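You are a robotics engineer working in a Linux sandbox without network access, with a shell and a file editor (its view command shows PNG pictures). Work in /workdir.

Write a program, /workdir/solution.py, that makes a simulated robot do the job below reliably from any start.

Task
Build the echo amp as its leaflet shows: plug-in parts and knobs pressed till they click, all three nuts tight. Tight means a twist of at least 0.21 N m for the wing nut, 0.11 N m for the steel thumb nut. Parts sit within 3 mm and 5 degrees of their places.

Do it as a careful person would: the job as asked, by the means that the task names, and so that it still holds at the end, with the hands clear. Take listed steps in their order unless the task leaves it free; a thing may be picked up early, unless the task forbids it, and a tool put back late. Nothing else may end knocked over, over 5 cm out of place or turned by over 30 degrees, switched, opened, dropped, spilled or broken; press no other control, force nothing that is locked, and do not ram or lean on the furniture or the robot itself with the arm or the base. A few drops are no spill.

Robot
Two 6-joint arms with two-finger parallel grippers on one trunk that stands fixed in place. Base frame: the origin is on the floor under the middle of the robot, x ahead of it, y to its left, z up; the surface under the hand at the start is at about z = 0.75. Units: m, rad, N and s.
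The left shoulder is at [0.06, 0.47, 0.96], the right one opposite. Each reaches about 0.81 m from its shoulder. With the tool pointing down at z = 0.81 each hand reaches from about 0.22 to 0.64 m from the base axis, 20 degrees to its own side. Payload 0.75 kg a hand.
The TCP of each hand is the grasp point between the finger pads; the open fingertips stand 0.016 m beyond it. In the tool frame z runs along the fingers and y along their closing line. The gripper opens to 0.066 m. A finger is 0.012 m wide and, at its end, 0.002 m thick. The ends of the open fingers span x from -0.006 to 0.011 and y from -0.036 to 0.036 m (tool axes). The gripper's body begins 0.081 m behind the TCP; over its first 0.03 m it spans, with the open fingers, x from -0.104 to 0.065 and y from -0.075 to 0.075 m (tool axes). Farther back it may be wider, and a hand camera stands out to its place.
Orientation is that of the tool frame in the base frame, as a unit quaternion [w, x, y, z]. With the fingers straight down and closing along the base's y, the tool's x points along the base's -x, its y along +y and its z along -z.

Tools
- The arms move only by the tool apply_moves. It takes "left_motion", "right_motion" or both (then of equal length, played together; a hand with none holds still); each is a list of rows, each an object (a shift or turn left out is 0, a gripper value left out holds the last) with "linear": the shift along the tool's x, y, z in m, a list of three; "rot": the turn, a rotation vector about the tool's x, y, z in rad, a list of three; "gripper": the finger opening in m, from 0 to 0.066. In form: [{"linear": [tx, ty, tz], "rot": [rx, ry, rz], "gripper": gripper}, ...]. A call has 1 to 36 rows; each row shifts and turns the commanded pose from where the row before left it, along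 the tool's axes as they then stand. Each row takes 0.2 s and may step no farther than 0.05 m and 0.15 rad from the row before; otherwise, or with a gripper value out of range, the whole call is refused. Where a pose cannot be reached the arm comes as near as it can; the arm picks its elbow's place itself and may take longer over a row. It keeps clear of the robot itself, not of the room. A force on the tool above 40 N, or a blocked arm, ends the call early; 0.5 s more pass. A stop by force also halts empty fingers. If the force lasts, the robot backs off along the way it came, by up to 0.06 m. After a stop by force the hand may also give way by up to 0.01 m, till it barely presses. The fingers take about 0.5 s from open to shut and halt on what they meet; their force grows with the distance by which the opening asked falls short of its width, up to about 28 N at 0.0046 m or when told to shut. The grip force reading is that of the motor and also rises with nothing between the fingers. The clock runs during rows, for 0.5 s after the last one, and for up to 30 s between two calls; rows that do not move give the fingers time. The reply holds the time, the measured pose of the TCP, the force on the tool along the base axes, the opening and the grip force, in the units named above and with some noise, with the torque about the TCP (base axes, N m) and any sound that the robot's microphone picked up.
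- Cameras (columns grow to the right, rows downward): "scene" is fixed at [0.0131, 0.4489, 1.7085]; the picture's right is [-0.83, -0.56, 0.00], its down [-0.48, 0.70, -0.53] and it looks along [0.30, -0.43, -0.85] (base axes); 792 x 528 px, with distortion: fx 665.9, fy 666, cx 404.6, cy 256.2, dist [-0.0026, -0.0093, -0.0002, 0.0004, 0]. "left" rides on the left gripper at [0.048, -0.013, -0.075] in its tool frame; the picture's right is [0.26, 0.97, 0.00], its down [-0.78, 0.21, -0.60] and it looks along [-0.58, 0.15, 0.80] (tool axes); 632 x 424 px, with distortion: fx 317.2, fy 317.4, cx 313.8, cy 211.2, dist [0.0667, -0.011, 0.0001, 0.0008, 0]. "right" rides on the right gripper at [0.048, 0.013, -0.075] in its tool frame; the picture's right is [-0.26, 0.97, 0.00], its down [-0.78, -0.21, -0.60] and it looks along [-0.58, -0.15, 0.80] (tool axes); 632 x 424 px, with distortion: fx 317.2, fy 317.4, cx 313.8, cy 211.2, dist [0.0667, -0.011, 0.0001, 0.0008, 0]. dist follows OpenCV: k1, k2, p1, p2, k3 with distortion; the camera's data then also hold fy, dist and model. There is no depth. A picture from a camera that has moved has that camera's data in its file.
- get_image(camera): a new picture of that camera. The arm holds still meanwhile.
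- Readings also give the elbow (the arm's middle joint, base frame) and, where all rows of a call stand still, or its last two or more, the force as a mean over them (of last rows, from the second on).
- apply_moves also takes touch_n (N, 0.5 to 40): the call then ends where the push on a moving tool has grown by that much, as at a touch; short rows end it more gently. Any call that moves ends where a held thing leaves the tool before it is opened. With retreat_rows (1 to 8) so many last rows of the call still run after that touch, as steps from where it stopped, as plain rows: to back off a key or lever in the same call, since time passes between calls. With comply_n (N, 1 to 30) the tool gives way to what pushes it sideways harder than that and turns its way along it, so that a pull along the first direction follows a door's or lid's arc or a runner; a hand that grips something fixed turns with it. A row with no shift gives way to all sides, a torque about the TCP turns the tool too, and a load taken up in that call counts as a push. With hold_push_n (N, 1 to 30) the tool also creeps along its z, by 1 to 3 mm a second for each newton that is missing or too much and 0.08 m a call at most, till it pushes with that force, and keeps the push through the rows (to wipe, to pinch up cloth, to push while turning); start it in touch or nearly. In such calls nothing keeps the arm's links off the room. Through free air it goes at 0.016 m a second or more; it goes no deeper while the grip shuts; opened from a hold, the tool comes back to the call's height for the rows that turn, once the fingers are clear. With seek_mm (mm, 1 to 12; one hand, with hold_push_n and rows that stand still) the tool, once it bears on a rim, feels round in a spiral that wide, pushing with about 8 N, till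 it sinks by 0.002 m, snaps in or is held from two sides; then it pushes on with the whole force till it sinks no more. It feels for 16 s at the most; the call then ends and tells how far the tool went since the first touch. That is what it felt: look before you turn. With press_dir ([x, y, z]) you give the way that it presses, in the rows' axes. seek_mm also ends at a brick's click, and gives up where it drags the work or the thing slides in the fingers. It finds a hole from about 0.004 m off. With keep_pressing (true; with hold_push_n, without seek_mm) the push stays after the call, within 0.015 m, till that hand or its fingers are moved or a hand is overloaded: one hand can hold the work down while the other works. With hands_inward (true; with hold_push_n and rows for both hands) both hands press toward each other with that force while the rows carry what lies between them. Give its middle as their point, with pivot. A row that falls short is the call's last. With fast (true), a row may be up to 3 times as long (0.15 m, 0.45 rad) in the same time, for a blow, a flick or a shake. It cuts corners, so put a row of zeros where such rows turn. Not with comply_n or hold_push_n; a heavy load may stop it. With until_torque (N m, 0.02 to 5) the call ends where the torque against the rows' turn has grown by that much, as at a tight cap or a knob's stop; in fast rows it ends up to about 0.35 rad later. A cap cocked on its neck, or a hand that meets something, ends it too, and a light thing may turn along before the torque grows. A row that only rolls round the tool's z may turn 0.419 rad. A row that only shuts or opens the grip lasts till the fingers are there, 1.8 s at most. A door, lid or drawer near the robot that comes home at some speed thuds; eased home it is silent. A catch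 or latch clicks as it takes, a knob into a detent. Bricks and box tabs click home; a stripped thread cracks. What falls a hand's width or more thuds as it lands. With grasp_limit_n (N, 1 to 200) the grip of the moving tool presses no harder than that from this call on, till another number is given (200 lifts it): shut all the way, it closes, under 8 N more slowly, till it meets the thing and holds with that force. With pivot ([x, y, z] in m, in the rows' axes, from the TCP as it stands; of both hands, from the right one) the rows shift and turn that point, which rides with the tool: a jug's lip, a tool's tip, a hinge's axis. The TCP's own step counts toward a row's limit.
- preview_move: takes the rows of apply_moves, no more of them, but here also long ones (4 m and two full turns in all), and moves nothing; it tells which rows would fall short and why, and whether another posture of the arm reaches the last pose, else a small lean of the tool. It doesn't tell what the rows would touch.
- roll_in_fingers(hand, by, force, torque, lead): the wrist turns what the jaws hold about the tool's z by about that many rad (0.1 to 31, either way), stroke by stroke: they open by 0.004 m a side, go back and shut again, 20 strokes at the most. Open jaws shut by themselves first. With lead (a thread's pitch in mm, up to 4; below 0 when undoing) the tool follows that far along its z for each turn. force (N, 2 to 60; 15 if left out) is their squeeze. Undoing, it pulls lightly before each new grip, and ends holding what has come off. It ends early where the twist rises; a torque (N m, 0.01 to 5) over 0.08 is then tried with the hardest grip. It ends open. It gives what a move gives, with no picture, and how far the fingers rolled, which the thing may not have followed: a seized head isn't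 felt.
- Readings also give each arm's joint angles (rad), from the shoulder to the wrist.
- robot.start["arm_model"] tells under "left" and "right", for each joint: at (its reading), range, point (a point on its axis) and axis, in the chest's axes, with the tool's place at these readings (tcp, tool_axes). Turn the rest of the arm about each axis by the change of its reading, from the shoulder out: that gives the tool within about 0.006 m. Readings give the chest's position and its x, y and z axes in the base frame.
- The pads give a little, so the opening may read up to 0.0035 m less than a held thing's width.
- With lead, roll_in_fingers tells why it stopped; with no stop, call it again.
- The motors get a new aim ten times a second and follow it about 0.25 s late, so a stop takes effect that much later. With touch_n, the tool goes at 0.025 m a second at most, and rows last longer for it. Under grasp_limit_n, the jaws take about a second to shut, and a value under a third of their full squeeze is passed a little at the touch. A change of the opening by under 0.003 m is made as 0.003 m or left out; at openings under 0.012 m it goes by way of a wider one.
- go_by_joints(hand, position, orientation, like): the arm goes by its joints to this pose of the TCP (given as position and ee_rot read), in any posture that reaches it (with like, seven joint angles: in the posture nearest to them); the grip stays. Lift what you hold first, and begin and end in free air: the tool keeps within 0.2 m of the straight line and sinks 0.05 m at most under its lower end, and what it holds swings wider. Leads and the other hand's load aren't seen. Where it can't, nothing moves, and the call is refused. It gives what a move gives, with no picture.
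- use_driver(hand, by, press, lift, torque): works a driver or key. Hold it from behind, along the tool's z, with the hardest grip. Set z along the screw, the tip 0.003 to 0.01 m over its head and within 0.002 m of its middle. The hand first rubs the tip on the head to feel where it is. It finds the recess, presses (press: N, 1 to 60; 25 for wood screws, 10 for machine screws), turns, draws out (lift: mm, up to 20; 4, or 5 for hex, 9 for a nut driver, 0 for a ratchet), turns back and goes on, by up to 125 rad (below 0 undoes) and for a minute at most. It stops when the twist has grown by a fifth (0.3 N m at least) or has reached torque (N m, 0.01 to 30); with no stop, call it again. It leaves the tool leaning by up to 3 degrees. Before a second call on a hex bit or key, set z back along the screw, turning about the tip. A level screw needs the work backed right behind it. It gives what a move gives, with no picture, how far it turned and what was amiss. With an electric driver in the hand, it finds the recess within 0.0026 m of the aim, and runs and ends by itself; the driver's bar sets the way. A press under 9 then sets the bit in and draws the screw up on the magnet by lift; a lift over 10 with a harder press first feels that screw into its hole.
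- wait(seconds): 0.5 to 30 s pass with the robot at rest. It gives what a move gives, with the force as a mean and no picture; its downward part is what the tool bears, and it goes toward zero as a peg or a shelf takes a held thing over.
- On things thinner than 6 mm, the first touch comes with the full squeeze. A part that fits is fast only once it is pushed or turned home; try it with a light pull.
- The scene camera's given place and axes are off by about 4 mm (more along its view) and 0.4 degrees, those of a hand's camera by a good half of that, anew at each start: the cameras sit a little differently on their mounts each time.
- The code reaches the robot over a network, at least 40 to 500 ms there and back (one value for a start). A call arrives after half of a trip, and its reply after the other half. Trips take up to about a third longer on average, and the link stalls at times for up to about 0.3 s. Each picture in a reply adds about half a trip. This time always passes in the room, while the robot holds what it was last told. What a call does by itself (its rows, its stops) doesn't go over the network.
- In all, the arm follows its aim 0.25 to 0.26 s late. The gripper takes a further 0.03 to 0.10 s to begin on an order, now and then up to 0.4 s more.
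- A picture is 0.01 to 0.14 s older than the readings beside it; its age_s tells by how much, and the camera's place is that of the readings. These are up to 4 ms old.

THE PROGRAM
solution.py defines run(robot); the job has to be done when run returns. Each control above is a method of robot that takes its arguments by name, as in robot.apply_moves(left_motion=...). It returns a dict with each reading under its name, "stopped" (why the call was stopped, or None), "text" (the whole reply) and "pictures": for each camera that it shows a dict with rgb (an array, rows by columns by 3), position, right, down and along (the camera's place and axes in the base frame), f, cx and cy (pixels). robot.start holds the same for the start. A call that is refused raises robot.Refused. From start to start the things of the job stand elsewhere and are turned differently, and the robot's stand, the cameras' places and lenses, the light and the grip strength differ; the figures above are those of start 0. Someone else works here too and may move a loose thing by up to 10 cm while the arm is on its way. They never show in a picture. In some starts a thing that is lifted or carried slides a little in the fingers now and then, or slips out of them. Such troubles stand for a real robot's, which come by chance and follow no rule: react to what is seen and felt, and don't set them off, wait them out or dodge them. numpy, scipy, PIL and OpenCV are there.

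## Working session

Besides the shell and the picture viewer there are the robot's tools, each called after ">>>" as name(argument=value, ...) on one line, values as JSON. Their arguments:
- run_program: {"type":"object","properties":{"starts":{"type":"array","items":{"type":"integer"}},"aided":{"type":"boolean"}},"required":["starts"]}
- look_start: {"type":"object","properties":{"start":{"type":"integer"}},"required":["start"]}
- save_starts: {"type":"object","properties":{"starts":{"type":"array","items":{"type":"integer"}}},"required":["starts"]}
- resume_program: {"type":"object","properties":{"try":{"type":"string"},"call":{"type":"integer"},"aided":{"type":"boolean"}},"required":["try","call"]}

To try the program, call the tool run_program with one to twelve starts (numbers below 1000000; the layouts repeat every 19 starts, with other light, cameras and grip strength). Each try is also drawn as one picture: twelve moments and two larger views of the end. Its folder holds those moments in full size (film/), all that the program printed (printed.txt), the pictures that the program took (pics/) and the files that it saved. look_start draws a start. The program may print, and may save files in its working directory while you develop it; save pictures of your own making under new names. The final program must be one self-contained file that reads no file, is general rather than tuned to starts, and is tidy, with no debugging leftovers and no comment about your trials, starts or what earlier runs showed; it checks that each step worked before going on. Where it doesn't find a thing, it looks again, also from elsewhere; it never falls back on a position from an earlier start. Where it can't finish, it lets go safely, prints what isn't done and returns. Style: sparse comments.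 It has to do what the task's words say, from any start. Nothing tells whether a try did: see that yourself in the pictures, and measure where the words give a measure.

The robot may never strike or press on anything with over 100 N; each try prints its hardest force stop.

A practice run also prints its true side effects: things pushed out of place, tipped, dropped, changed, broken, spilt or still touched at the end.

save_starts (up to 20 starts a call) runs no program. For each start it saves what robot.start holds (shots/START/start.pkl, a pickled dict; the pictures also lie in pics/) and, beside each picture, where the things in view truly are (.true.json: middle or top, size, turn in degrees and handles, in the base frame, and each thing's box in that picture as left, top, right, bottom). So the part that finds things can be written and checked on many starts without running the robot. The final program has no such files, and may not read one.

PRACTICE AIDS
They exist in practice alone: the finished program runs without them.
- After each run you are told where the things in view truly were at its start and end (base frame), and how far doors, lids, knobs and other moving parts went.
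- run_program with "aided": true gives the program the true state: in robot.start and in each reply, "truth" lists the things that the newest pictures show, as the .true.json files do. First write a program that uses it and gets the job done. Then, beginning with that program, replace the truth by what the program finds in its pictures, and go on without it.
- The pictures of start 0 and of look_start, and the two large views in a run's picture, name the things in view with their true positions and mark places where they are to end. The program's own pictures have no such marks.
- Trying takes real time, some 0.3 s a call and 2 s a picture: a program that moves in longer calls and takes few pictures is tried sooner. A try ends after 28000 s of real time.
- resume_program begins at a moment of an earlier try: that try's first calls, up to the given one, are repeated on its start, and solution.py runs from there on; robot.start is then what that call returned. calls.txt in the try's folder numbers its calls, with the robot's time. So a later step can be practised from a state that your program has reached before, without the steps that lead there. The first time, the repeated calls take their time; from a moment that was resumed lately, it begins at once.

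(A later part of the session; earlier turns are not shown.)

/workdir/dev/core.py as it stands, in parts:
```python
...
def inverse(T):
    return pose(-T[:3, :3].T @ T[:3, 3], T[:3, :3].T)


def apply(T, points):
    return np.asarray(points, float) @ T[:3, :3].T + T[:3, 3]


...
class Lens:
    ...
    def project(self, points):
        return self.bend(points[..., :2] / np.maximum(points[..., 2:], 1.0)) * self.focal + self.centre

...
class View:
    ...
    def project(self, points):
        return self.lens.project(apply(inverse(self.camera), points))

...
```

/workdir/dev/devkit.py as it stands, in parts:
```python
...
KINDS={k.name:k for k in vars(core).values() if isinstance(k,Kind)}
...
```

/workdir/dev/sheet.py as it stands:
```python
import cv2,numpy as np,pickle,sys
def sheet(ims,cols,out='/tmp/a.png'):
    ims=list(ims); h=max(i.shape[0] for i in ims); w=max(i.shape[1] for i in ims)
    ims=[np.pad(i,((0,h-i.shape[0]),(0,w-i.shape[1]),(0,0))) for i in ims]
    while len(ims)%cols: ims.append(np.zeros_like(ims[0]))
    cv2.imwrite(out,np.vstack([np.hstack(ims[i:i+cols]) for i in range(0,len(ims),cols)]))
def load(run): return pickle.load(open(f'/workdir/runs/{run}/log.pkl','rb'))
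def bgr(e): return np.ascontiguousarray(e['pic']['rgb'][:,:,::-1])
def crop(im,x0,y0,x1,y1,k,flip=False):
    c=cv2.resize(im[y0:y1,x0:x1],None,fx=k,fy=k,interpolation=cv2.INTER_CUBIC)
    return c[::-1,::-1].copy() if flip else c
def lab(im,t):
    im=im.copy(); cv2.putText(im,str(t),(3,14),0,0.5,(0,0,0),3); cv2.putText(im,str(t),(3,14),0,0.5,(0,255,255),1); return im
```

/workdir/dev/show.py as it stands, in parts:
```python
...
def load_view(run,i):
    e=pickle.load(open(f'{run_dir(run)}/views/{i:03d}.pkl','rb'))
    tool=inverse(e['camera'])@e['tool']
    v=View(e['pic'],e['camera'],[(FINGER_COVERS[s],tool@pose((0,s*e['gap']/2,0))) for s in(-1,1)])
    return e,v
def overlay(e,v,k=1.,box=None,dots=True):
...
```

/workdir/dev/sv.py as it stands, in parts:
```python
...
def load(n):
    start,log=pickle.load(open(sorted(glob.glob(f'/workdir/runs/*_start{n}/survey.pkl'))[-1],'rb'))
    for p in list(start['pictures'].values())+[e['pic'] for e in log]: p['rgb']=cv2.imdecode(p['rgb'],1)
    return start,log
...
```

```bash
cd /workdir/dev; cat show.py; python3 - <<'E'
import pickle,glob
for run in ('051_start5','051_start7','049_start0'):
    last=None
    for f in sorted(glob.glob(f'/workdir/runs/{run}/views/*.pkl')):
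        v=pickle.load(open(f,'rb'))
        for t in v['truth'] or []:
            if t['name']=='heat sink':
                s=(t['centre'],t['yaw'],t['tilt'])
                if s!=last: print(run,f[-7:-4],s)
                last=s
print(t.keys())
E
```

```text
import sys;sys.path.insert(0,'/workdir/dev')
from devkit import *
from sheet import sheet,lab
def run_dir(n): return sorted(glob.glob(f'/workdir/runs/{int(n):03d}_*'))[0] if str(n).isdigit() else glob.glob(f'/workdir/runs/{n}*')[0]
def load_view(run,i):
    e=pickle.load(open(f'{run_dir(run)}/views/{i:03d}.pkl','rb'))
    tool=inverse(e['camera'])@e['tool']
    v=View(e['pic'],e['camera'],[(FINGER_COVERS[s],tool@pose((0,s*e['gap']/2,0))) for s in(-1,1)])
    return e,v
def overlay(e,v,k=1.,box=None,dots=True):
    im=cv2.resize(np.clip(v.image,0,255).astype(np.uint8)[:,:,::-1],None,fx=k,fy=k,interpolation=cv2.INTER_CUBIC).copy()
    bodies=[(KINDS[n].shape,T) for n,T,_ in e['things']]
    if dots:
        for i,(s,T) in enumerate(bodies):
            if not v.shows(apply(T,s.middle),s.radius): continue
            l,t,sure=v.edges(s,T,bodies[:i]+bodies[i+1:],3000)
            if len(l):
                for p in v.project(apply(T,l)): cv2.circle(im,tuple(((p+.5)*k-.5).round().astype(int)),1 if k>2.9 else 0,(255,0,255),-1)
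        for s in(-1,1):
            for p in v.project(apply(e['tool']@pose((0,s*e['gap']/2,0)),FINGERS[s].edges[:,:3])): cv2.circle(im,tuple(((p+.5)*k-.5).round().astype(int)),0,(255,255,0),-1)
    if box is not None: im=im[int(box[1]*k):int(box[3]*k),int(box[0]*k):int(box[2]*k)]
    return im[::-1,::-1].copy()
if __name__=='__main__':
    a=sys.argv[1:];run=a[0];mode=a[1];ids=[int(x) for x in a[2:]]
    k,box,cols={'f':(.78,None,3),'F':(1.18,None,2),'c':(2,(190,30,440,250),3),'C':(3,(190,30,440,250),2),'s':(1.5,(190,30,440,250),4)}[mode[0]]
    sheet([lab(overlay(*load_view(run,i),k,box,'n' not in mode),i) for i in ids],cols)
051_start5 000 ([0.306, -0.33, 0.757], 77.0, 90)
051_start5 124 ([0.307, -0.331, 0.779], 76.0, 90)
051_start5 125 ([0.519, -0.324, 0.779], 60.0, 91)
051_start5 126 ([0.521, -0.324, 0.757], 60.0, 90)
051_start5 129 ([0.521, -0.324, 0.776], 60.0, 90)
051_start5 130 ([0.5, -0.305, 0.789], 0.0, 178)
051_start5 131 ([0.5, -0.305, 0.766], 1.0, 179)
051_start5 134 ([0.498, -0.305, 0.784], 1.0, 179)
051_start5 135 ([0.368, 0.022, 0.814], -88.0, 179)
051_start5 136 ([0.371, 0.021, 0.791], -88.0, 180)
051_start5 137 ([0.37, 0.02, 0.785], -88.0, 180)
051_start5 139 ([0.37, 0.021, 0.785], -88.0, 180)
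051_start5 141 ([0.37, 0.02, 0.785], -88.0, 180)
051_start7 000 ([0.666, -0.349, 0.757], -10.0, 90)
051_start7 125 ([0.664, -0.349, 0.776], -10.0, 90)
051_start7 126 ([0.403, -0.345, 0.783], 74.0, 90)
051_start7 127 ([0.403, -0.345, 0.757], 74.0, 90)
051_start7 130 ([0.403, -0.346, 0.777], 74.0, 90)
051_start7 131 ([0.403, -0.341, 0.789], 44.0, 2)
051_start7 132 ([0.403, -0.342, 0.766], 44.0, 0)
051_start7 135 ([0.403, -0.342, 0.788], 44.0, 0)
051_start7 136 ([0.418, -0.03, 0.808], -95.0, 0)
051_start7 137 ([0.419, -0.03, 0.789], -95.0, 1)
051_start7 138 ([0.419, -0.029, 0.785], -95.0, 0)
051_start7 205 ([0.418, -0.029, 0.785], -95.0, 0)
051_start7 210 ([0.417, -0.03, 0.785], -95.0, 0)
051_start7 211 ([0.416, -0.031, 0.785], -95.0, 0)
051_start7 212 ([0.416, -0.031, 0.785], -96.0, 0)
051_start7 216 ([0.415, -0.032, 0.785], -96.0, 0)
051_start7 224 ([0.415, -0.033, 0.785], -96.0, 0)Traceback (most recent call last):
  File "<stdin>", line 6, in <module>
KeyError: 'truth'
```

```bash
cd /workdir/runs; grep -v '^  v' 051_start7/log.txt | cut -c1-170 | grep -v 'SAVED s\|   stroke' | head -170
```

```text
|hood 1.53* 0.37 0.33|main 1.38* 0.24 0.03|tone 1.22* 0.24 0.21|ring 1.31* 0.18 0.16|heat 1.49* 0.72 0.66|clam 1.64* 0.71 0.64|blue 1.22* 0.46 0.41|red  1.16* 0.36 0.30|r
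   berth [-140.  -70.    0.] 13.1 stay 231.2 ['ring transformer', 'thumb nut']
PLAN ring transformer left grip 0 56 tilt 0 at [370. 101. 750.] stop (array([360., 420., 750.]), 0) cost 3.8 0.1s
PLAN thumb nut right grip 0 14 tilt 0 at [450. -88. 750.] stop (array([ 480., -260.,  750.]), 0) cost 3.4 0.1s
   haul left [-140.  -70.    0.] [ 0.  -0.1 -0.1] 7.7
   haul left [-91. -42.   1.] [-0.1 -0.4  0.6] 7.7
   haul left [-41. -23.   1.] [-0.1 -1.3 -1.3] 7.7
   haul left [ 4. -1.  1.] [-0.1 -0.7 -1.7] 7.7
   berth [0. 0. 0.] 10.4 stay 10.4 []
===== 2 ring transformer
PLAN ring transformer left grip 0 56 tilt 0 at [365. 420. 750.] stop None cost 0.0 0.0s
   enter 0 1 [ 0.22 48.84] [ 0.35 41.05] [ 0.5 -1.1  0.3]
   seat [0.37 0.61]
   left True [0.6  0.08]
===== 3 clamp disc
PLAN clamp disc left grip 0 16 tilt 0 at [349. 298. 750.] stop None cost 0.0 0.0s

FAIL Failed('the clamp disc is not where it was') check:1765 < take:1768 < lift:1941 < fetch:1952 < insert:2003 < fill:2179 < work:2196
SAVED f1 call 180 t 299.3
Setback: the clamp disc is not where it was.
   gone clamp disc [False, False, False, False]
===== 3 clamp disc
PLAN clamp disc left grip 0 16 tilt 0 at [334. 200. 750.] stop None cost 0.0 0.0s
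   enter 0 0 [ 0.47 21.31] [ 1.06 15.54] [ 1.7 -1.   4.3]
   seat [ 0.83 -0.05]
   left True [ 0.61 -0.01]
===== 4 wing nut
PLAN wing nut left grip 0 13 tilt 0 at [361. 520. 750.] stop None cost 0.1 0.0s
   enter 0 1 [ 0.52 13.1 ] [0.7  7.03] [ 0.8 -1.   3.5]
===== 5 tone board
PLAN tone board right grip 26 13.5 tilt 2 at [ 409. -298.  752.] stop None cost 0.0 0.0s
   enter 0 2 [ 0.32 11.09] [0.09 3.23] [0.9 2.  3.2]
   seat [0.45 0.52]
   left True [0.6  0.06]
===== 6 main board
PLAN main board right grip 15 56.0 tilt 8 at [ 552. -126.  761.] stop None cost 3.8 0.6s
   enter 0 0 [0.61 8.89] [1.04 4.09] [-1.8 -0.6  3. ]
   seat [0.95 0.11]
   left True [ 0.37 -0.07]
===== 7 fuse
PLAN fuse right grip 90 25.37996256892433 tilt 32 at [ 696. -255.  753.] stop (array([ 401., -340.,  752.]), 90) cost 23.6 0.9s
PLAN fuse right grip 27 19.0 tilt 40 at [ 403. -337.  752.] stop (array([ 410., -340.,  750.]), 0) cost 7.8 0.8s
PLAN fuse right grip 0 19.0 tilt 0 at [ 410. -338.  750.] stop None cost 0.0 0.0s
   enter 0 1 [0.51 6.93] [0.99 0.01] [-1.2 -1.5  3. ]
   press 7 [ 6.5  7.9 13.4] -0.3 
   press 10 [ 2.1  3.3 16.7] -0.3 
    #594 go t=1046.4  ['heard: snap']
   press 13 [ 7.5  8.5 19.2] -0.9 heard: snap
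   seat [ 0.83 -1.4 ]
   left True [ 0.1 -0. ]
===== 8 relay
PLAN relay right grip 0 15 tilt 0 at [ 616. -352.  750.] stop None cost 0.1 0.0s
   enter 0 0 [0.24 5.37] [0.39 1.79] [0.9 1.8 6.4]
   press 7 [ 5.7  6.5 17.3] -0.2 
   press 10 [ 0.6  1.9 20.3] -0.2 
   press 13 [ 2.3  2.9 23.5] -0.2 
   press 16 [ 8.2  9.  28.1] -0.2 
   seat [ 1.91 -0.85]
   left True [1.43 0.1 ]
    #633 go t=1111.1  ['heard: snap']
   press 10 [ 4.2  6.1 21.1] -0.8 heard: snap
===== 9 capacitor
PLAN capacitor right grip 22 16.0 tilt 0 at [ 592. -397.  758.] stop (array([ 397., -337.,  758.]), 90) cost 11.6 1.5s
PLAN capacitor right grip 18 16.0 tilt 40 at [ 397. -341.  758.] stop (array([ 410., -340.,  750.]), 0) cost 8.6 1.5s
PLAN capacitor right grip 1 16.0 tilt 8 at [ 411. -338.  750.] stop None cost 0.8 0.0s
   enter 0 0 [0.36 5.07] [0.49 2.41] [1.3 1.4 7.2]
    #697 go t=1238.3  ['heard: snap']
   press 7 [ 7.   9.4 16.3] -1.6 heard: snap
   seat [0.85 0.45]
   left True [0.18 0.01]
===== 10 capacitor
PLAN capacitor right grip 34 16.0 tilt 48 at [ 571. -286.  758.] stop (array([ 410., -340.,  750.]), 0) cost 11.2 1.5s
PLAN capacitor right grip 1 16.0 tilt 8 at [ 411. -337.  750.] stop None cost 0.5 0.0s
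   enter 0 0 [0.44 5.7 ] [0.65 1.29] [1.5 1.5 6. ]
    #745 go t=1335.7  ['heard: snap']
   press 7 [ 5.7  8.5 13.3] -0.6 heard: snap
   seat [0.49 0.08]
   left True [0.14 0.01]
===== 11 heat sink
PLAN heat sink right grip 60 32.0 tilt 16 at [ 676. -324.  757.] stop (array([ 395., -336.,  757.]), 90) cost 14.0 0.9s
PLAN heat sink right grip 27 40.0 tilt 40 at [ 395. -336.  757.] stop (array([ 410., -340.,  750.]), 0) cost 8.1 0.9s
PLAN heat sink right grip 10 14.0 tilt 8 at [ 411. -337.  750.] stop None cost 0.3 0.0s
   enter 0 2 [0.72 7.65] [0.41 1.55] [-3.9 -3.6  6.8]
   press 7 [ 6.   6.6 17.2] -0.2 
    #819 go t=1471.7  ['heard: snap']
   press 10 [ 4.2  5.  20.6] -1.2 heard: snap
   seat [0.93 0.21]
   left True [ 0.21 -0.01]
===== 12 blue module
PLAN blue module right grip 0 5 tilt 0 at [ 397. -130.  754.] stop None cost 0.2 0.0s
   stuck [0.4  2.83] [2.5 1.6 8.8]
   enter 0 2 [0.25 7.14] [0.61 2.75] [ 1.3  1.6 11.5]
   stuck [0.4  2.71] [6.  7.4 9.1]
   enter 1 0 [0.56 6.58] [0.52 0.49] [4.1 4.8 9.1]
    #852 go t=1523.8  ['heard: snap']
   press 7 [ 1.  -0.4 15.5] -0.9 heard: snap
   seat [ 0.64 -0.52]
   left True [0.22 0.02]
===== 13 red module
PLAN red module right grip 0 5 tilt 1 at [ 401. -174.  754.] stop None cost 0.0 0.0s
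   enter 0 1 [0.44 6.77] [0.11 0.76] [0.9 2.6 5.5]
   press 7 [-2.5 -1.7 13.8] -0.0 
    #878 go t=1563.2  ['heard: snap']
   press 10 [ 5.6  6.4 19.5] -1.0 heard: snap
   seat [ 0.56 -0.56]
   left True [0.29 0.02]
===== 14 hood
PLAN hood left grip 13 9 tilt 0 at [496. 358. 750.] stop None cost 0.1 0.0s
   stuck [ 0.96 13.61] [ 0.8 -2.1  1.4]
   enter 0 2 [ 0.5  17.16] [2.33 8.03] [-1.2  2.1  0.1]
   seat [ 2.16 -0.03]
   left True [1.77 0.04]
===== 15 thumb nut
PLAN thumb nut right grip 7 14 tilt 32 at [ 669. -187.  750.] stop (array([510.,   0., 750.]), 0) cost 17.0 0.1s
PLAN thumb nut left grip 6 14 tilt 24 at [510.  -1. 750.] stop (array([470., 250., 750.]), 0) cost 8.1 0.1s
PLAN thumb nut left grip 0 14 tilt 0 at [471. 254. 750.] stop None cost 0.1 0.0s
   enter 0 1 [ 0.3  13.32] [0.89 8.11] [ 1.2 -0.8  6.5]
===== 16 thumb nut
PLAN thumb nut right grip 0 14 tilt 0 at [ 480. -259.  750.] stop None cost 0.1 0.0s
   enter 0 2 [ 0.57 13.88] [0.5  5.56] [-3.1 -5.2  1.8]
===== 17 knob
PLAN knob left grip 0 19 tilt 0 at [499. 516. 750.] stop None cost 0.0 0.0s
   enter 0 1 [ 0.42 14.52] [0.12 7.35] [ 2.9 -3.2  4.1]
   press 7 [ 3.2 -4.1 15.5] -0.9 
    #1453 go t=2555.1  ['heard: snap']
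   press 10 [  7.6 -11.5  17.3] -1.9 heard: snap
   seat [ 0.43 -0.71]
   left True [0.12 0.01]
===== 18 knob
PLAN knob left grip 0 19 tilt 0 at [569. 510. 750.] stop None cost 0.0 0.0s
   enter 0 1 [ 0.47 14.74] [0.86 6.95] [ 0.5 -2.2  4.1]
   press 7 [ 4.7 -8.  15.4] -0.4 
    #1480 go t=2599.0  ['heard: snap']
   press 10 [  6.1 -11.   18.3] -1.6 heard: snap
   seat [ 0.1  -0.27]
   left True [0.78 0.04]
===== 19 knob
PLAN knob left grip 1 19 tilt 8 at [653. 478. 750.] stop None cost 0.4 0.0s
   enter 0 1 [ 0.07 14.12] [0.72 6.51] [ 1.3 -4.   3.4]
   press 7 [ 0.3 -2.6 14.7] -0.5 
    #1507 go t=2650.3  ['heard: snap']
   press 10 [ 0.6 -4.5 15.9] -1.4 heard: snap
   seat [ 0.78 -0.68]
   left True [0.19 0.01]
===== 20 knob
PLAN knob left grip 1 19 tilt 8 at [382. 180. 750.] stop None cost 0.3 0.0s

FAIL Failed('the knob is not in the fingers as it was') check_grip:1784 < enter:1975 < insert:2005 < fill:2179 < work:2196
SAVED f2 call 1527 t 2680.1
Setback: the knob is not in the fingers as it was.
===== 20 knob
PLAN knob left grip 1 19 tilt 8 at [383. 180. 750.] stop None cost 0.3 0.0s

FAIL Failed('the knob is not in the fingers as it was') check_grip:1784 < enter:1975 < insert:2005 < fill:2179 < work:2196
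SAVED f3 call 1621 t 2855.6
Setback: the knob is not in the fingers as it was.
===== 20 knob
PLAN knob left grip 1 19 tilt 8 at [383. 180. 750.] stop None cost 0.3 0.0s

FAIL Failed('the knob is not in the fingers as it was') check_grip:1784 < enter:1969 < insert:2005 < fill:2179 < work:2196
SAVED f4 call 1706 t 3015.4
Setback: the knob is not in the fingers as it was.
===== 20 knob
PLAN knob left grip 1 19 tilt 8 at [386. 178. 750.] stop None cost 0.3 0.0s

FAIL Failed('the knob is not in the fingers as it was') check_grip:1784 < enter:1969 < insert:2005 < fill:2179 < work:2196
SAVED f5 call 1794 t 3181.8
Setback: the knob is not in the fingers as it was.
===== 20 knob
PLAN knob left grip 1 19 tilt 8 at [387. 177. 750.] stop None cost 0.3 0.0s
```

```bash
cd /workdir/dev; cat sheet.py; cat > crop.py <<'E'
from show import *
def crop(run,i,name,size=330,rad=None,dots=False,idx=0):
    e,v=load_view(run,i)
    T=[T for n,T,_ in e['things'] if n==name][idx];s=KINDS[name].shape
    m=apply(T,s.middle);p=v.project(m);r=(rad or s.radius*1.15)*v.lens.focal[0]/apply(inverse(v.camera),m)[2]
    k=size/2/r;im=overlay(e,v,k,None,dots)[::-1,::-1]
    return lab(cv2.getRectSubPix(np.ascontiguousarray(im),(size,size),tuple(map(float,(p+.5)*k)))[::-1,::-1].copy(),f'{run[-7:]} {i}')
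if __name__=='__main__':
    a=sys.argv[1:];name=a[0];ims=[];dots=False;idx=0;rad=None
    for x in a[1:]:
        if '_' in x: run=x
        elif x=='d': dots=not dots
        elif x[0]=='i': idx=int(x[1:])
        elif x[0]=='r': rad=float(x[1:])
        else: ims.append(crop(run,int(x),name,rad=rad,dots=dots,idx=idx))
    sheet(ims,4)
E
python3 crop.py 'heat sink' 051_start5 122 123 127 128 131 132 133 138 051_start7 123 124 128 129 132 133 134 139
```

```text
import cv2,numpy as np,pickle,sys
def sheet(ims,cols,out='/tmp/a.png'):
    ims=list(ims); h=max(i.shape[0] for i in ims); w=max(i.shape[1] for i in ims)
    ims=[np.pad(i,((0,h-i.shape[0]),(0,w-i.shape[1]),(0,0))) for i in ims]
    while len(ims)%cols: ims.append(np.zeros_like(ims[0]))
    cv2.imwrite(out,np.vstack([np.hstack(ims[i:i+cols]) for i in range(0,len(ims),cols)]))
def load(run): return pickle.load(open(f'/workdir/runs/{run}/log.pkl','rb'))
def bgr(e): return np.ascontiguousarray(e['pic']['rgb'][:,:,::-1])
def crop(im,x0,y0,x1,y1,k,flip=False):
    c=cv2.resize(im[y0:y1,x0:x1],None,fx=k,fy=k,interpolation=cv2.INTER_CUBIC)
    return c[::-1,::-1].copy() if flip else c
def lab(im,t):
    im=im.copy(); cv2.putText(im,str(t),(3,14),0,0.5,(0,0,0),3); cv2.putText(im,str(t),(3,14),0,0.5,(0,255,255),1); return im
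```

View /tmp/a.png

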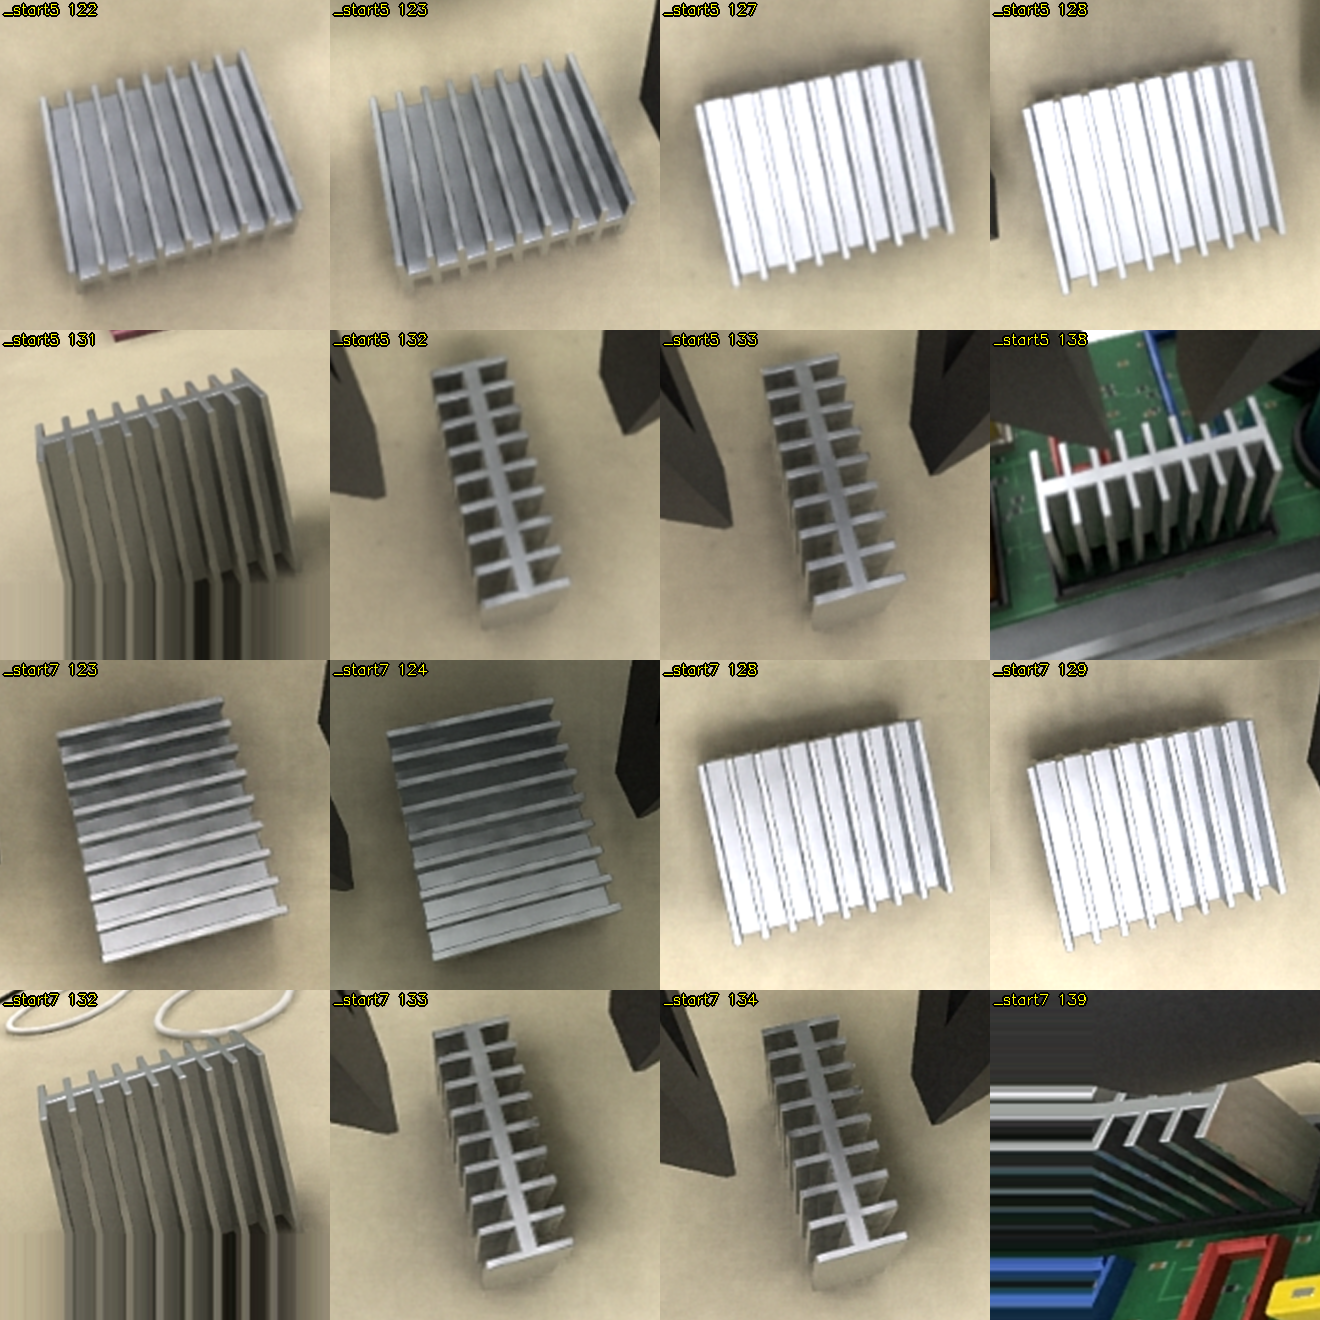

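```bash
cd /workdir/dev; python3 - <<'E'
from crop import *
ims=[crop('051_start5',133,'heat sink',660,24),crop('051_start7',134,'heat sink',660,24),crop('051_start5',123,'heat sink',660,28),crop('051_start5',131,'heat sink',660,28)]
sheet(ims,2)
import json
for f in sorted(glob.glob('/workdir/shots/5/pics/*.true.json'))[:3]:
    for t in json.load(open(f)):
        if 'sink' in t['name']: print(t)
E
ls /workdir/*.png /workdir/dev/*.png /tmp/*.png 2>/dev/null | head -30
```

```text
/tmp/a.png
/tmp/b.png
/tmp/c.pngTraceback (most recent call last):
  File "<stdin>", line 7, in <module>
TypeError: string indices must be integers, not 'str'
```

View /tmp/a.png

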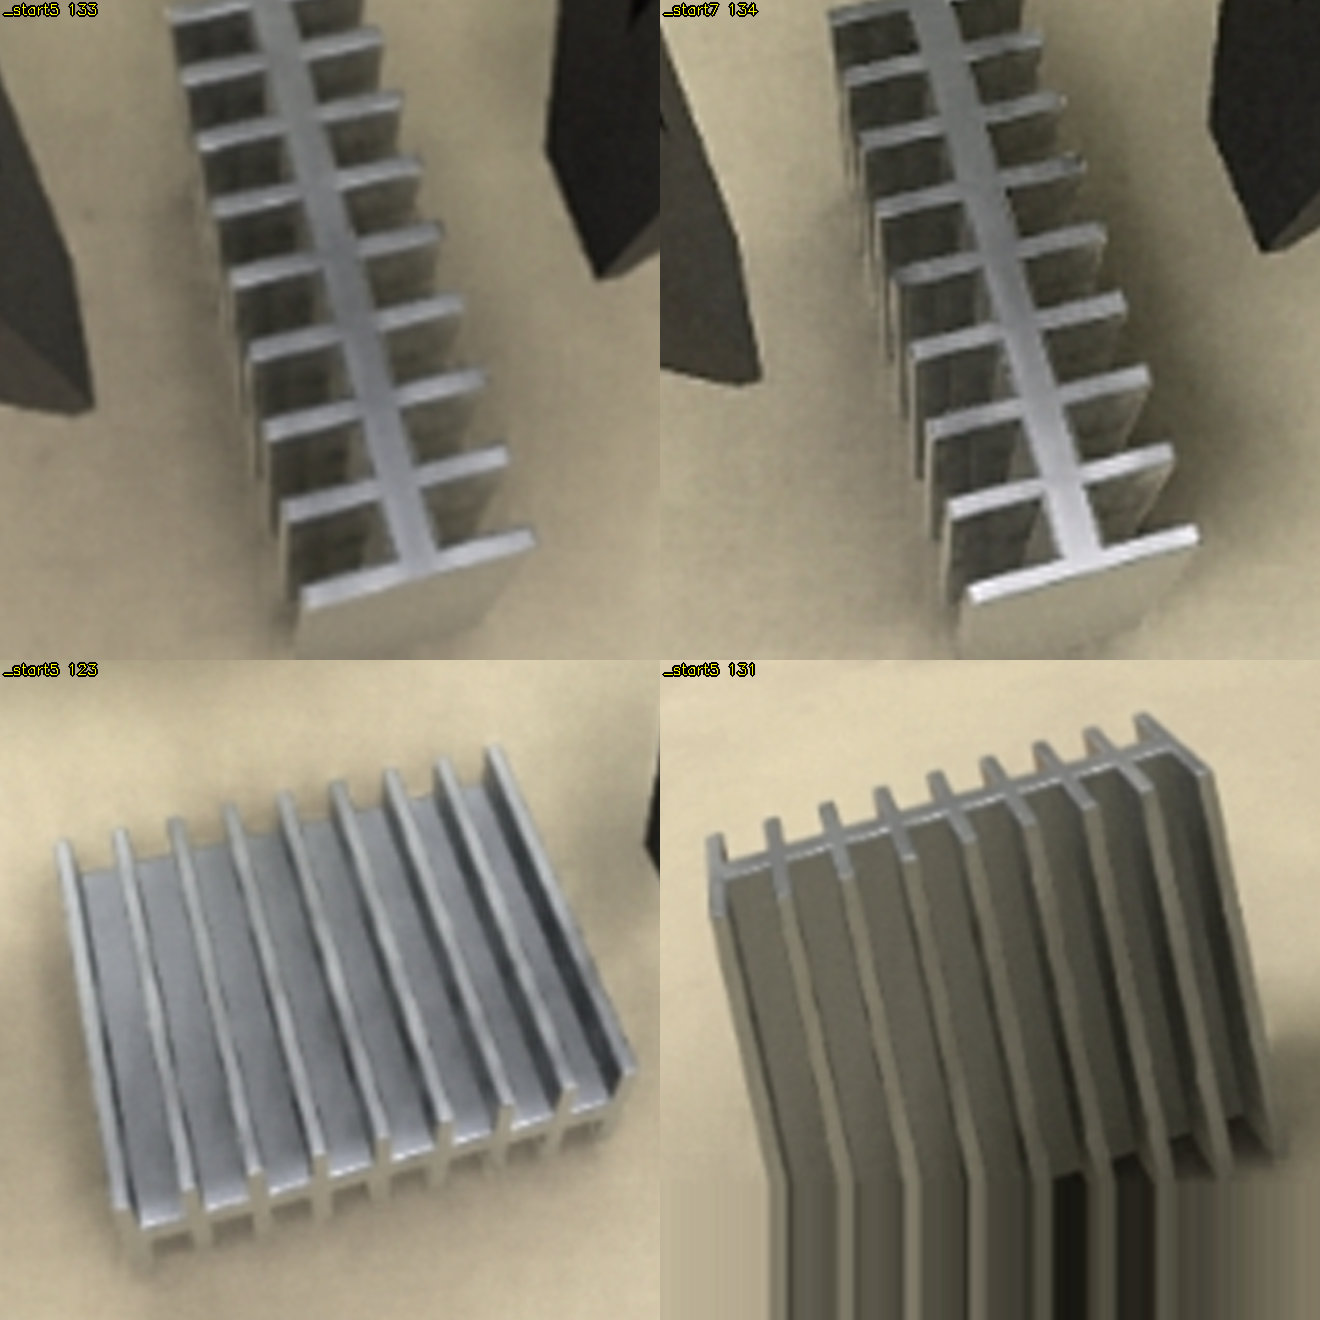

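```bash
cd /workdir/runs; grep -n -A22 '===== 19' 051_start7/log.txt | cut -c1-170 | head -60; grep -A9 '===== 20' 051_start7/log.txt | grep '^  v' | cut -c1-170;  grep 'stroke' 051_start7/log.txt | tail -42 | cut -c1-150; cd ../dev; python3 show.py 051_start7 F 246 247 252 263
```

```text
445:===== 19 knob
446-PLAN knob left grip 1 19 tilt 8 at [653. 478. 750.] stop None cost 0.4 0.0s
447-  v242 l|knob 0.98/117 0.5 0.1
448-  v243 l|knob 0.97/119 0.2 0.1
449-  v244 l|knob 0.94/79 1.2 0.1
450-  v245 l|hood 0.87/74 0.2 0.0|tone  NO 0.72/13 0.0 0.0|knob 0.91/76 0.2 0.1
451-  v246 l|hood 0.90/57 0.1 0.0|tone  0.89/16 0.1 0.0|knob 0.91/76 0.1 0.0
452-   enter 0 1 [ 0.07 14.12] [0.72 6.51] [ 1.3 -4.   3.4]
453-   press 7 [ 0.3 -2.6 14.7] -0.5 
454-    #1507 go t=2650.3  ['heard: snap']
455-   press 10 [ 0.6 -4.5 15.9] -1.4 heard: snap
456-   seat [ 0.78 -0.68]
457-  v247 l|hood 0.95/96 0.1 0.0|tone  NO 0.71/12 0.0 0.0|knob 0.97/115 0.2 0.0
458-   left True [0.19 0.01]
459-SAVED s20_1 call 1511 t 2654.9
460-===== 20 knob
461-PLAN knob left grip 1 19 tilt 8 at [382. 180. 750.] stop None cost 0.3 0.0s
462-  v248 l|knob 0.98/117 0.1 0.1
463-  v249 l|knob 0.94/116 0.1 0.0
464-  v250 l|knob 0.96/85 0.5 0.1
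465-  v251 l|hood 0.58/21 0.3 0.0|knob 0.91/78 0.1 0.0
466-  v252 l|hood NO 0.31/4 0.0 0.0|knob 0.90/80 0.1 0.0
467-
  v248 l|knob 0.98/117 0.1 0.1
  v249 l|knob 0.94/116 0.1 0.0
  v250 l|knob 0.96/85 0.5 0.1
  v251 l|hood 0.58/21 0.3 0.0|knob 0.91/78 0.1 0.0
  v252 l|hood NO 0.31/4 0.0 0.0|knob 0.90/80 0.1 0.0
  v254 l|knob 1.00/119 0.2 0.0
  v255 l|knob 0.95/117 0.1 0.0
  v256 l|knob 0.98/86 0.7 0.5
  v257 l|hood 0.59/22 0.2 0.0|knob 0.90/75 0.3 0.1
  v258 l|hood NO 0.25/3 0.0 0.0|knob 0.92/78 0.2 0.0
  v260 l|knob 0.98/116 0.0 0.0
  v261 l|knob 0.94/116 0.2 0.1
  v262 l|knob 0.96/83 0.7 0.4
  v263 l|hood NO 0.44/11 0.0 0.0|knob 0.85/72 0.2 0.0
  v265 l|knob 0.98/116 0.1 0.0
  v266 l|knob 0.95/117 0.1 0.0
  v267 l|knob 0.91/82 0.6 0.5
  v268 l|hood NO 0.46/14 0.0 0.0|knob 0.87/77 0.2 0.1
  v270 l|knob 0.99/118 0.2 0.0
  v271 l|knob 0.97/117 0.0 0.1
  v272 l|knob 0.96/84 0.4 0.2
  v273 l|hood NO 0.46/14 0.0 0.0|knob 0.87/76 0.2 0.0
   stroke 4 [0.2 3.2] 0.092 [ 3.  3. -1. -1. -2.  2.  2.] 0.0 T z802.0 y92
   stroke 5 [0.2 2.7] 0.093 [ 3.  1. -3. -2. -5. -0. -0.] 0.0 T z801.0 y-87
   stroke 6 [0.1 2.1] 0.091 [ 2.  4. -2.  1. -3.  2. -1.] 0.0 T z801.0 y94
   stroke 7 [0.2 1.7] 0.092 [ 3.  1.  3.  3.  4. -3.  1.] 0.0 T z800.0 y-84
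   stroke 8 [0.2 1.2] 0.094 [ 3. -3.  1.  0. -0. -8.  3.] 0.0 T z800.0 y98
   stroke 9 [0.1 0.8] 0.094 [-5. -0.  2. -2.  1. -1. -3.] 0.0 T z799.0 y-81
   stroke 10 [0.1 0.2] 0.094 [ 4. -0.  3. -1. -4. -1.  5.] 0.0 T z799.0 y101
   stroke 11 [ 0.3 -0.4] 0.094 [ 3.  1.  2. -2.  5.  1. -2.] 0.0 T z798.0 y-77
   stroke 12 [ 0.1 -0.1] 0.094 [ 7.  6. 22. 21. 28. 34.] 0.5 T z798.0 y-143
   stroke 13 [0. 0.] 0.094 [36.] 1.0 T z798.0 y-165
   stroke 0 [0.2 4.3] 0.1 [  2.  -3.   2. -12.   1.  -4. -10.] 0.0 T z820.0 y-151
   stroke 1 [0.4 3.8] 0.1 [-6. -1.  1.  1.  0. -2.  0.] 0.0 T z820.0 y30
   stroke 2 [0.3 3.4] 0.093 [-1.  3.  0. -7. -6. -5. -2.] 0.0 T z820.0 y-149
   stroke 3 [0.2 3. ] 0.08 [ 4.  0. -4.  5. -5. -3. -1.] 0.0 T z819.0 y32
   stroke 4 [0.2 2.6] 0.078 [ 4. -0. -0. -0. -3. -1.  0.] 0.0 T z819.0 y-147
   stroke 5 [0.2 2.3] 0.077 [ 4.  1. -3. -1. -1.  4. -3.] 0.0 T z818.0 y33
   stroke 6 [0.2 1.9] 0.078 [-4. -2.  5. -5.  3.  0. -0.] 0.0 T z818.0 y-146
   stroke 7 [0.3 1.9] 0.077 [ 2. -1.  2.  2. -2. -3.  1.] 0.0 T z818.0 y35
   stroke 8 [0.2 1.6] 0.077 [ 3.  2.  2.  2. -2.  1.  4.] 0.0 T z817.0 y-144
   stroke 9 [0.2 1.2] 0.077 [-1. -3.  0. -2. -4. -3.  1.] 0.0 T z817.0 y36
   stroke 10 [0.3 0.8] 0.077 [ 4. -0. -5. -1. -2.  1.  4.] 0.0 T z816.0 y-143
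   stroke 11 [0.3 0.5] 0.077 [ 3. -3.  0.  2. -4.  1.  6.] 0.0 T z816.0 y37
   stroke 12 [0.2 0.4] 0.077 [12. 15.  3.  9. 13.  7.] 0.33 T z816.0 y7
   stroke 13 [0.2 0.4] 0.077 [10. 10.  8.  8. 13.  3.] 0.62 T z816.0 y5
   stroke 14 [0.2 0.5] 0.077 [ 8. 14.  5. 12. 15.  1.] 0.92 T z816.0 y3
   stroke 15 [0.2 0.4] 0.077 [ 6. 12. 16.  9. 15.  2.] 1.26 T z816.0 y1
   stroke 0 [0.2 4.6] 0.1 [-0. -0.  1. -1. -3.  2.  1.] 0.0 T z820.0 y-169
   stroke 1 [0.1 4.2] 0.1 [ 0.  0. -1. -4. -5. -5. -1.] 0.0 T z820.0 y10
   stroke 2 [0.1 3.8] 0.077 [-0.  1.  3. -1. -3. -1. -2.] 0.0 T z820.0 y-171
   stroke 3 [0.2 3.4] 0.074 [ 2.  1. -2. -4.  5.  2. -1.] 0.0 T z819.0 y9
   stroke 4 [0.2 3. ] 0.075 [-2. -1. -0.  0. -5. -3.  2.] 0.0 T z819.0 y-171
   stroke 5 [0.3 2.6] 0.072 [ 5. -6.  5.  2.  0.  4.  4.] 0.0 T z818.0 y8
   stroke 6 [0.3 2.1] 0.077 [-7.  1.  3. -4.  0. -2.  0.] 0.0 T z818.0 y-172
   stroke 7 [0.2 1.7] 0.075 [-3.  1.  0. -4. -2.  2. -0.] 0.0 T z818.0 y8
   stroke 8 [0.2 1.4] 0.073 [-4. -0.  1.  2. -1.  2.  2.] 0.0 T z817.0 y-172
   stroke 9 [0.2 1. ] 0.073 [-3.  2.  3. -4.  1.  4. -3.] 0.0 T z817.0 y8
   stroke 10 [0.3 0.6] 0.073 [-0. -2.  3.  1.  4. -2. -2.] 0.0 T z816.0 y-172
   stroke 11 [0.3 0.5] 0.073 [ 2.  4. -1. -0.  5. -3.] 0.04 T z816.0 y85
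   stroke 12 [0.3 0.3] 0.073 [ 1.  2. -3.  2. 10. 11.] 0.16 T z816.0 y-4
   stroke 13 [0.3 0.3] 0.073 [ 9.  9.  8. 15.  7.  8.] 0.48 T z816.0 y-10
   stroke 14 [0.3 0.2] 0.073 [10. 14.  4. 19.  3. 13.] 0.83 T z816.0 y-12
   stroke 15 [0.3 0.2] 0.073 [15. 19.  5. 11.  2. 11.] 1.19 T z816.0 y-14
```

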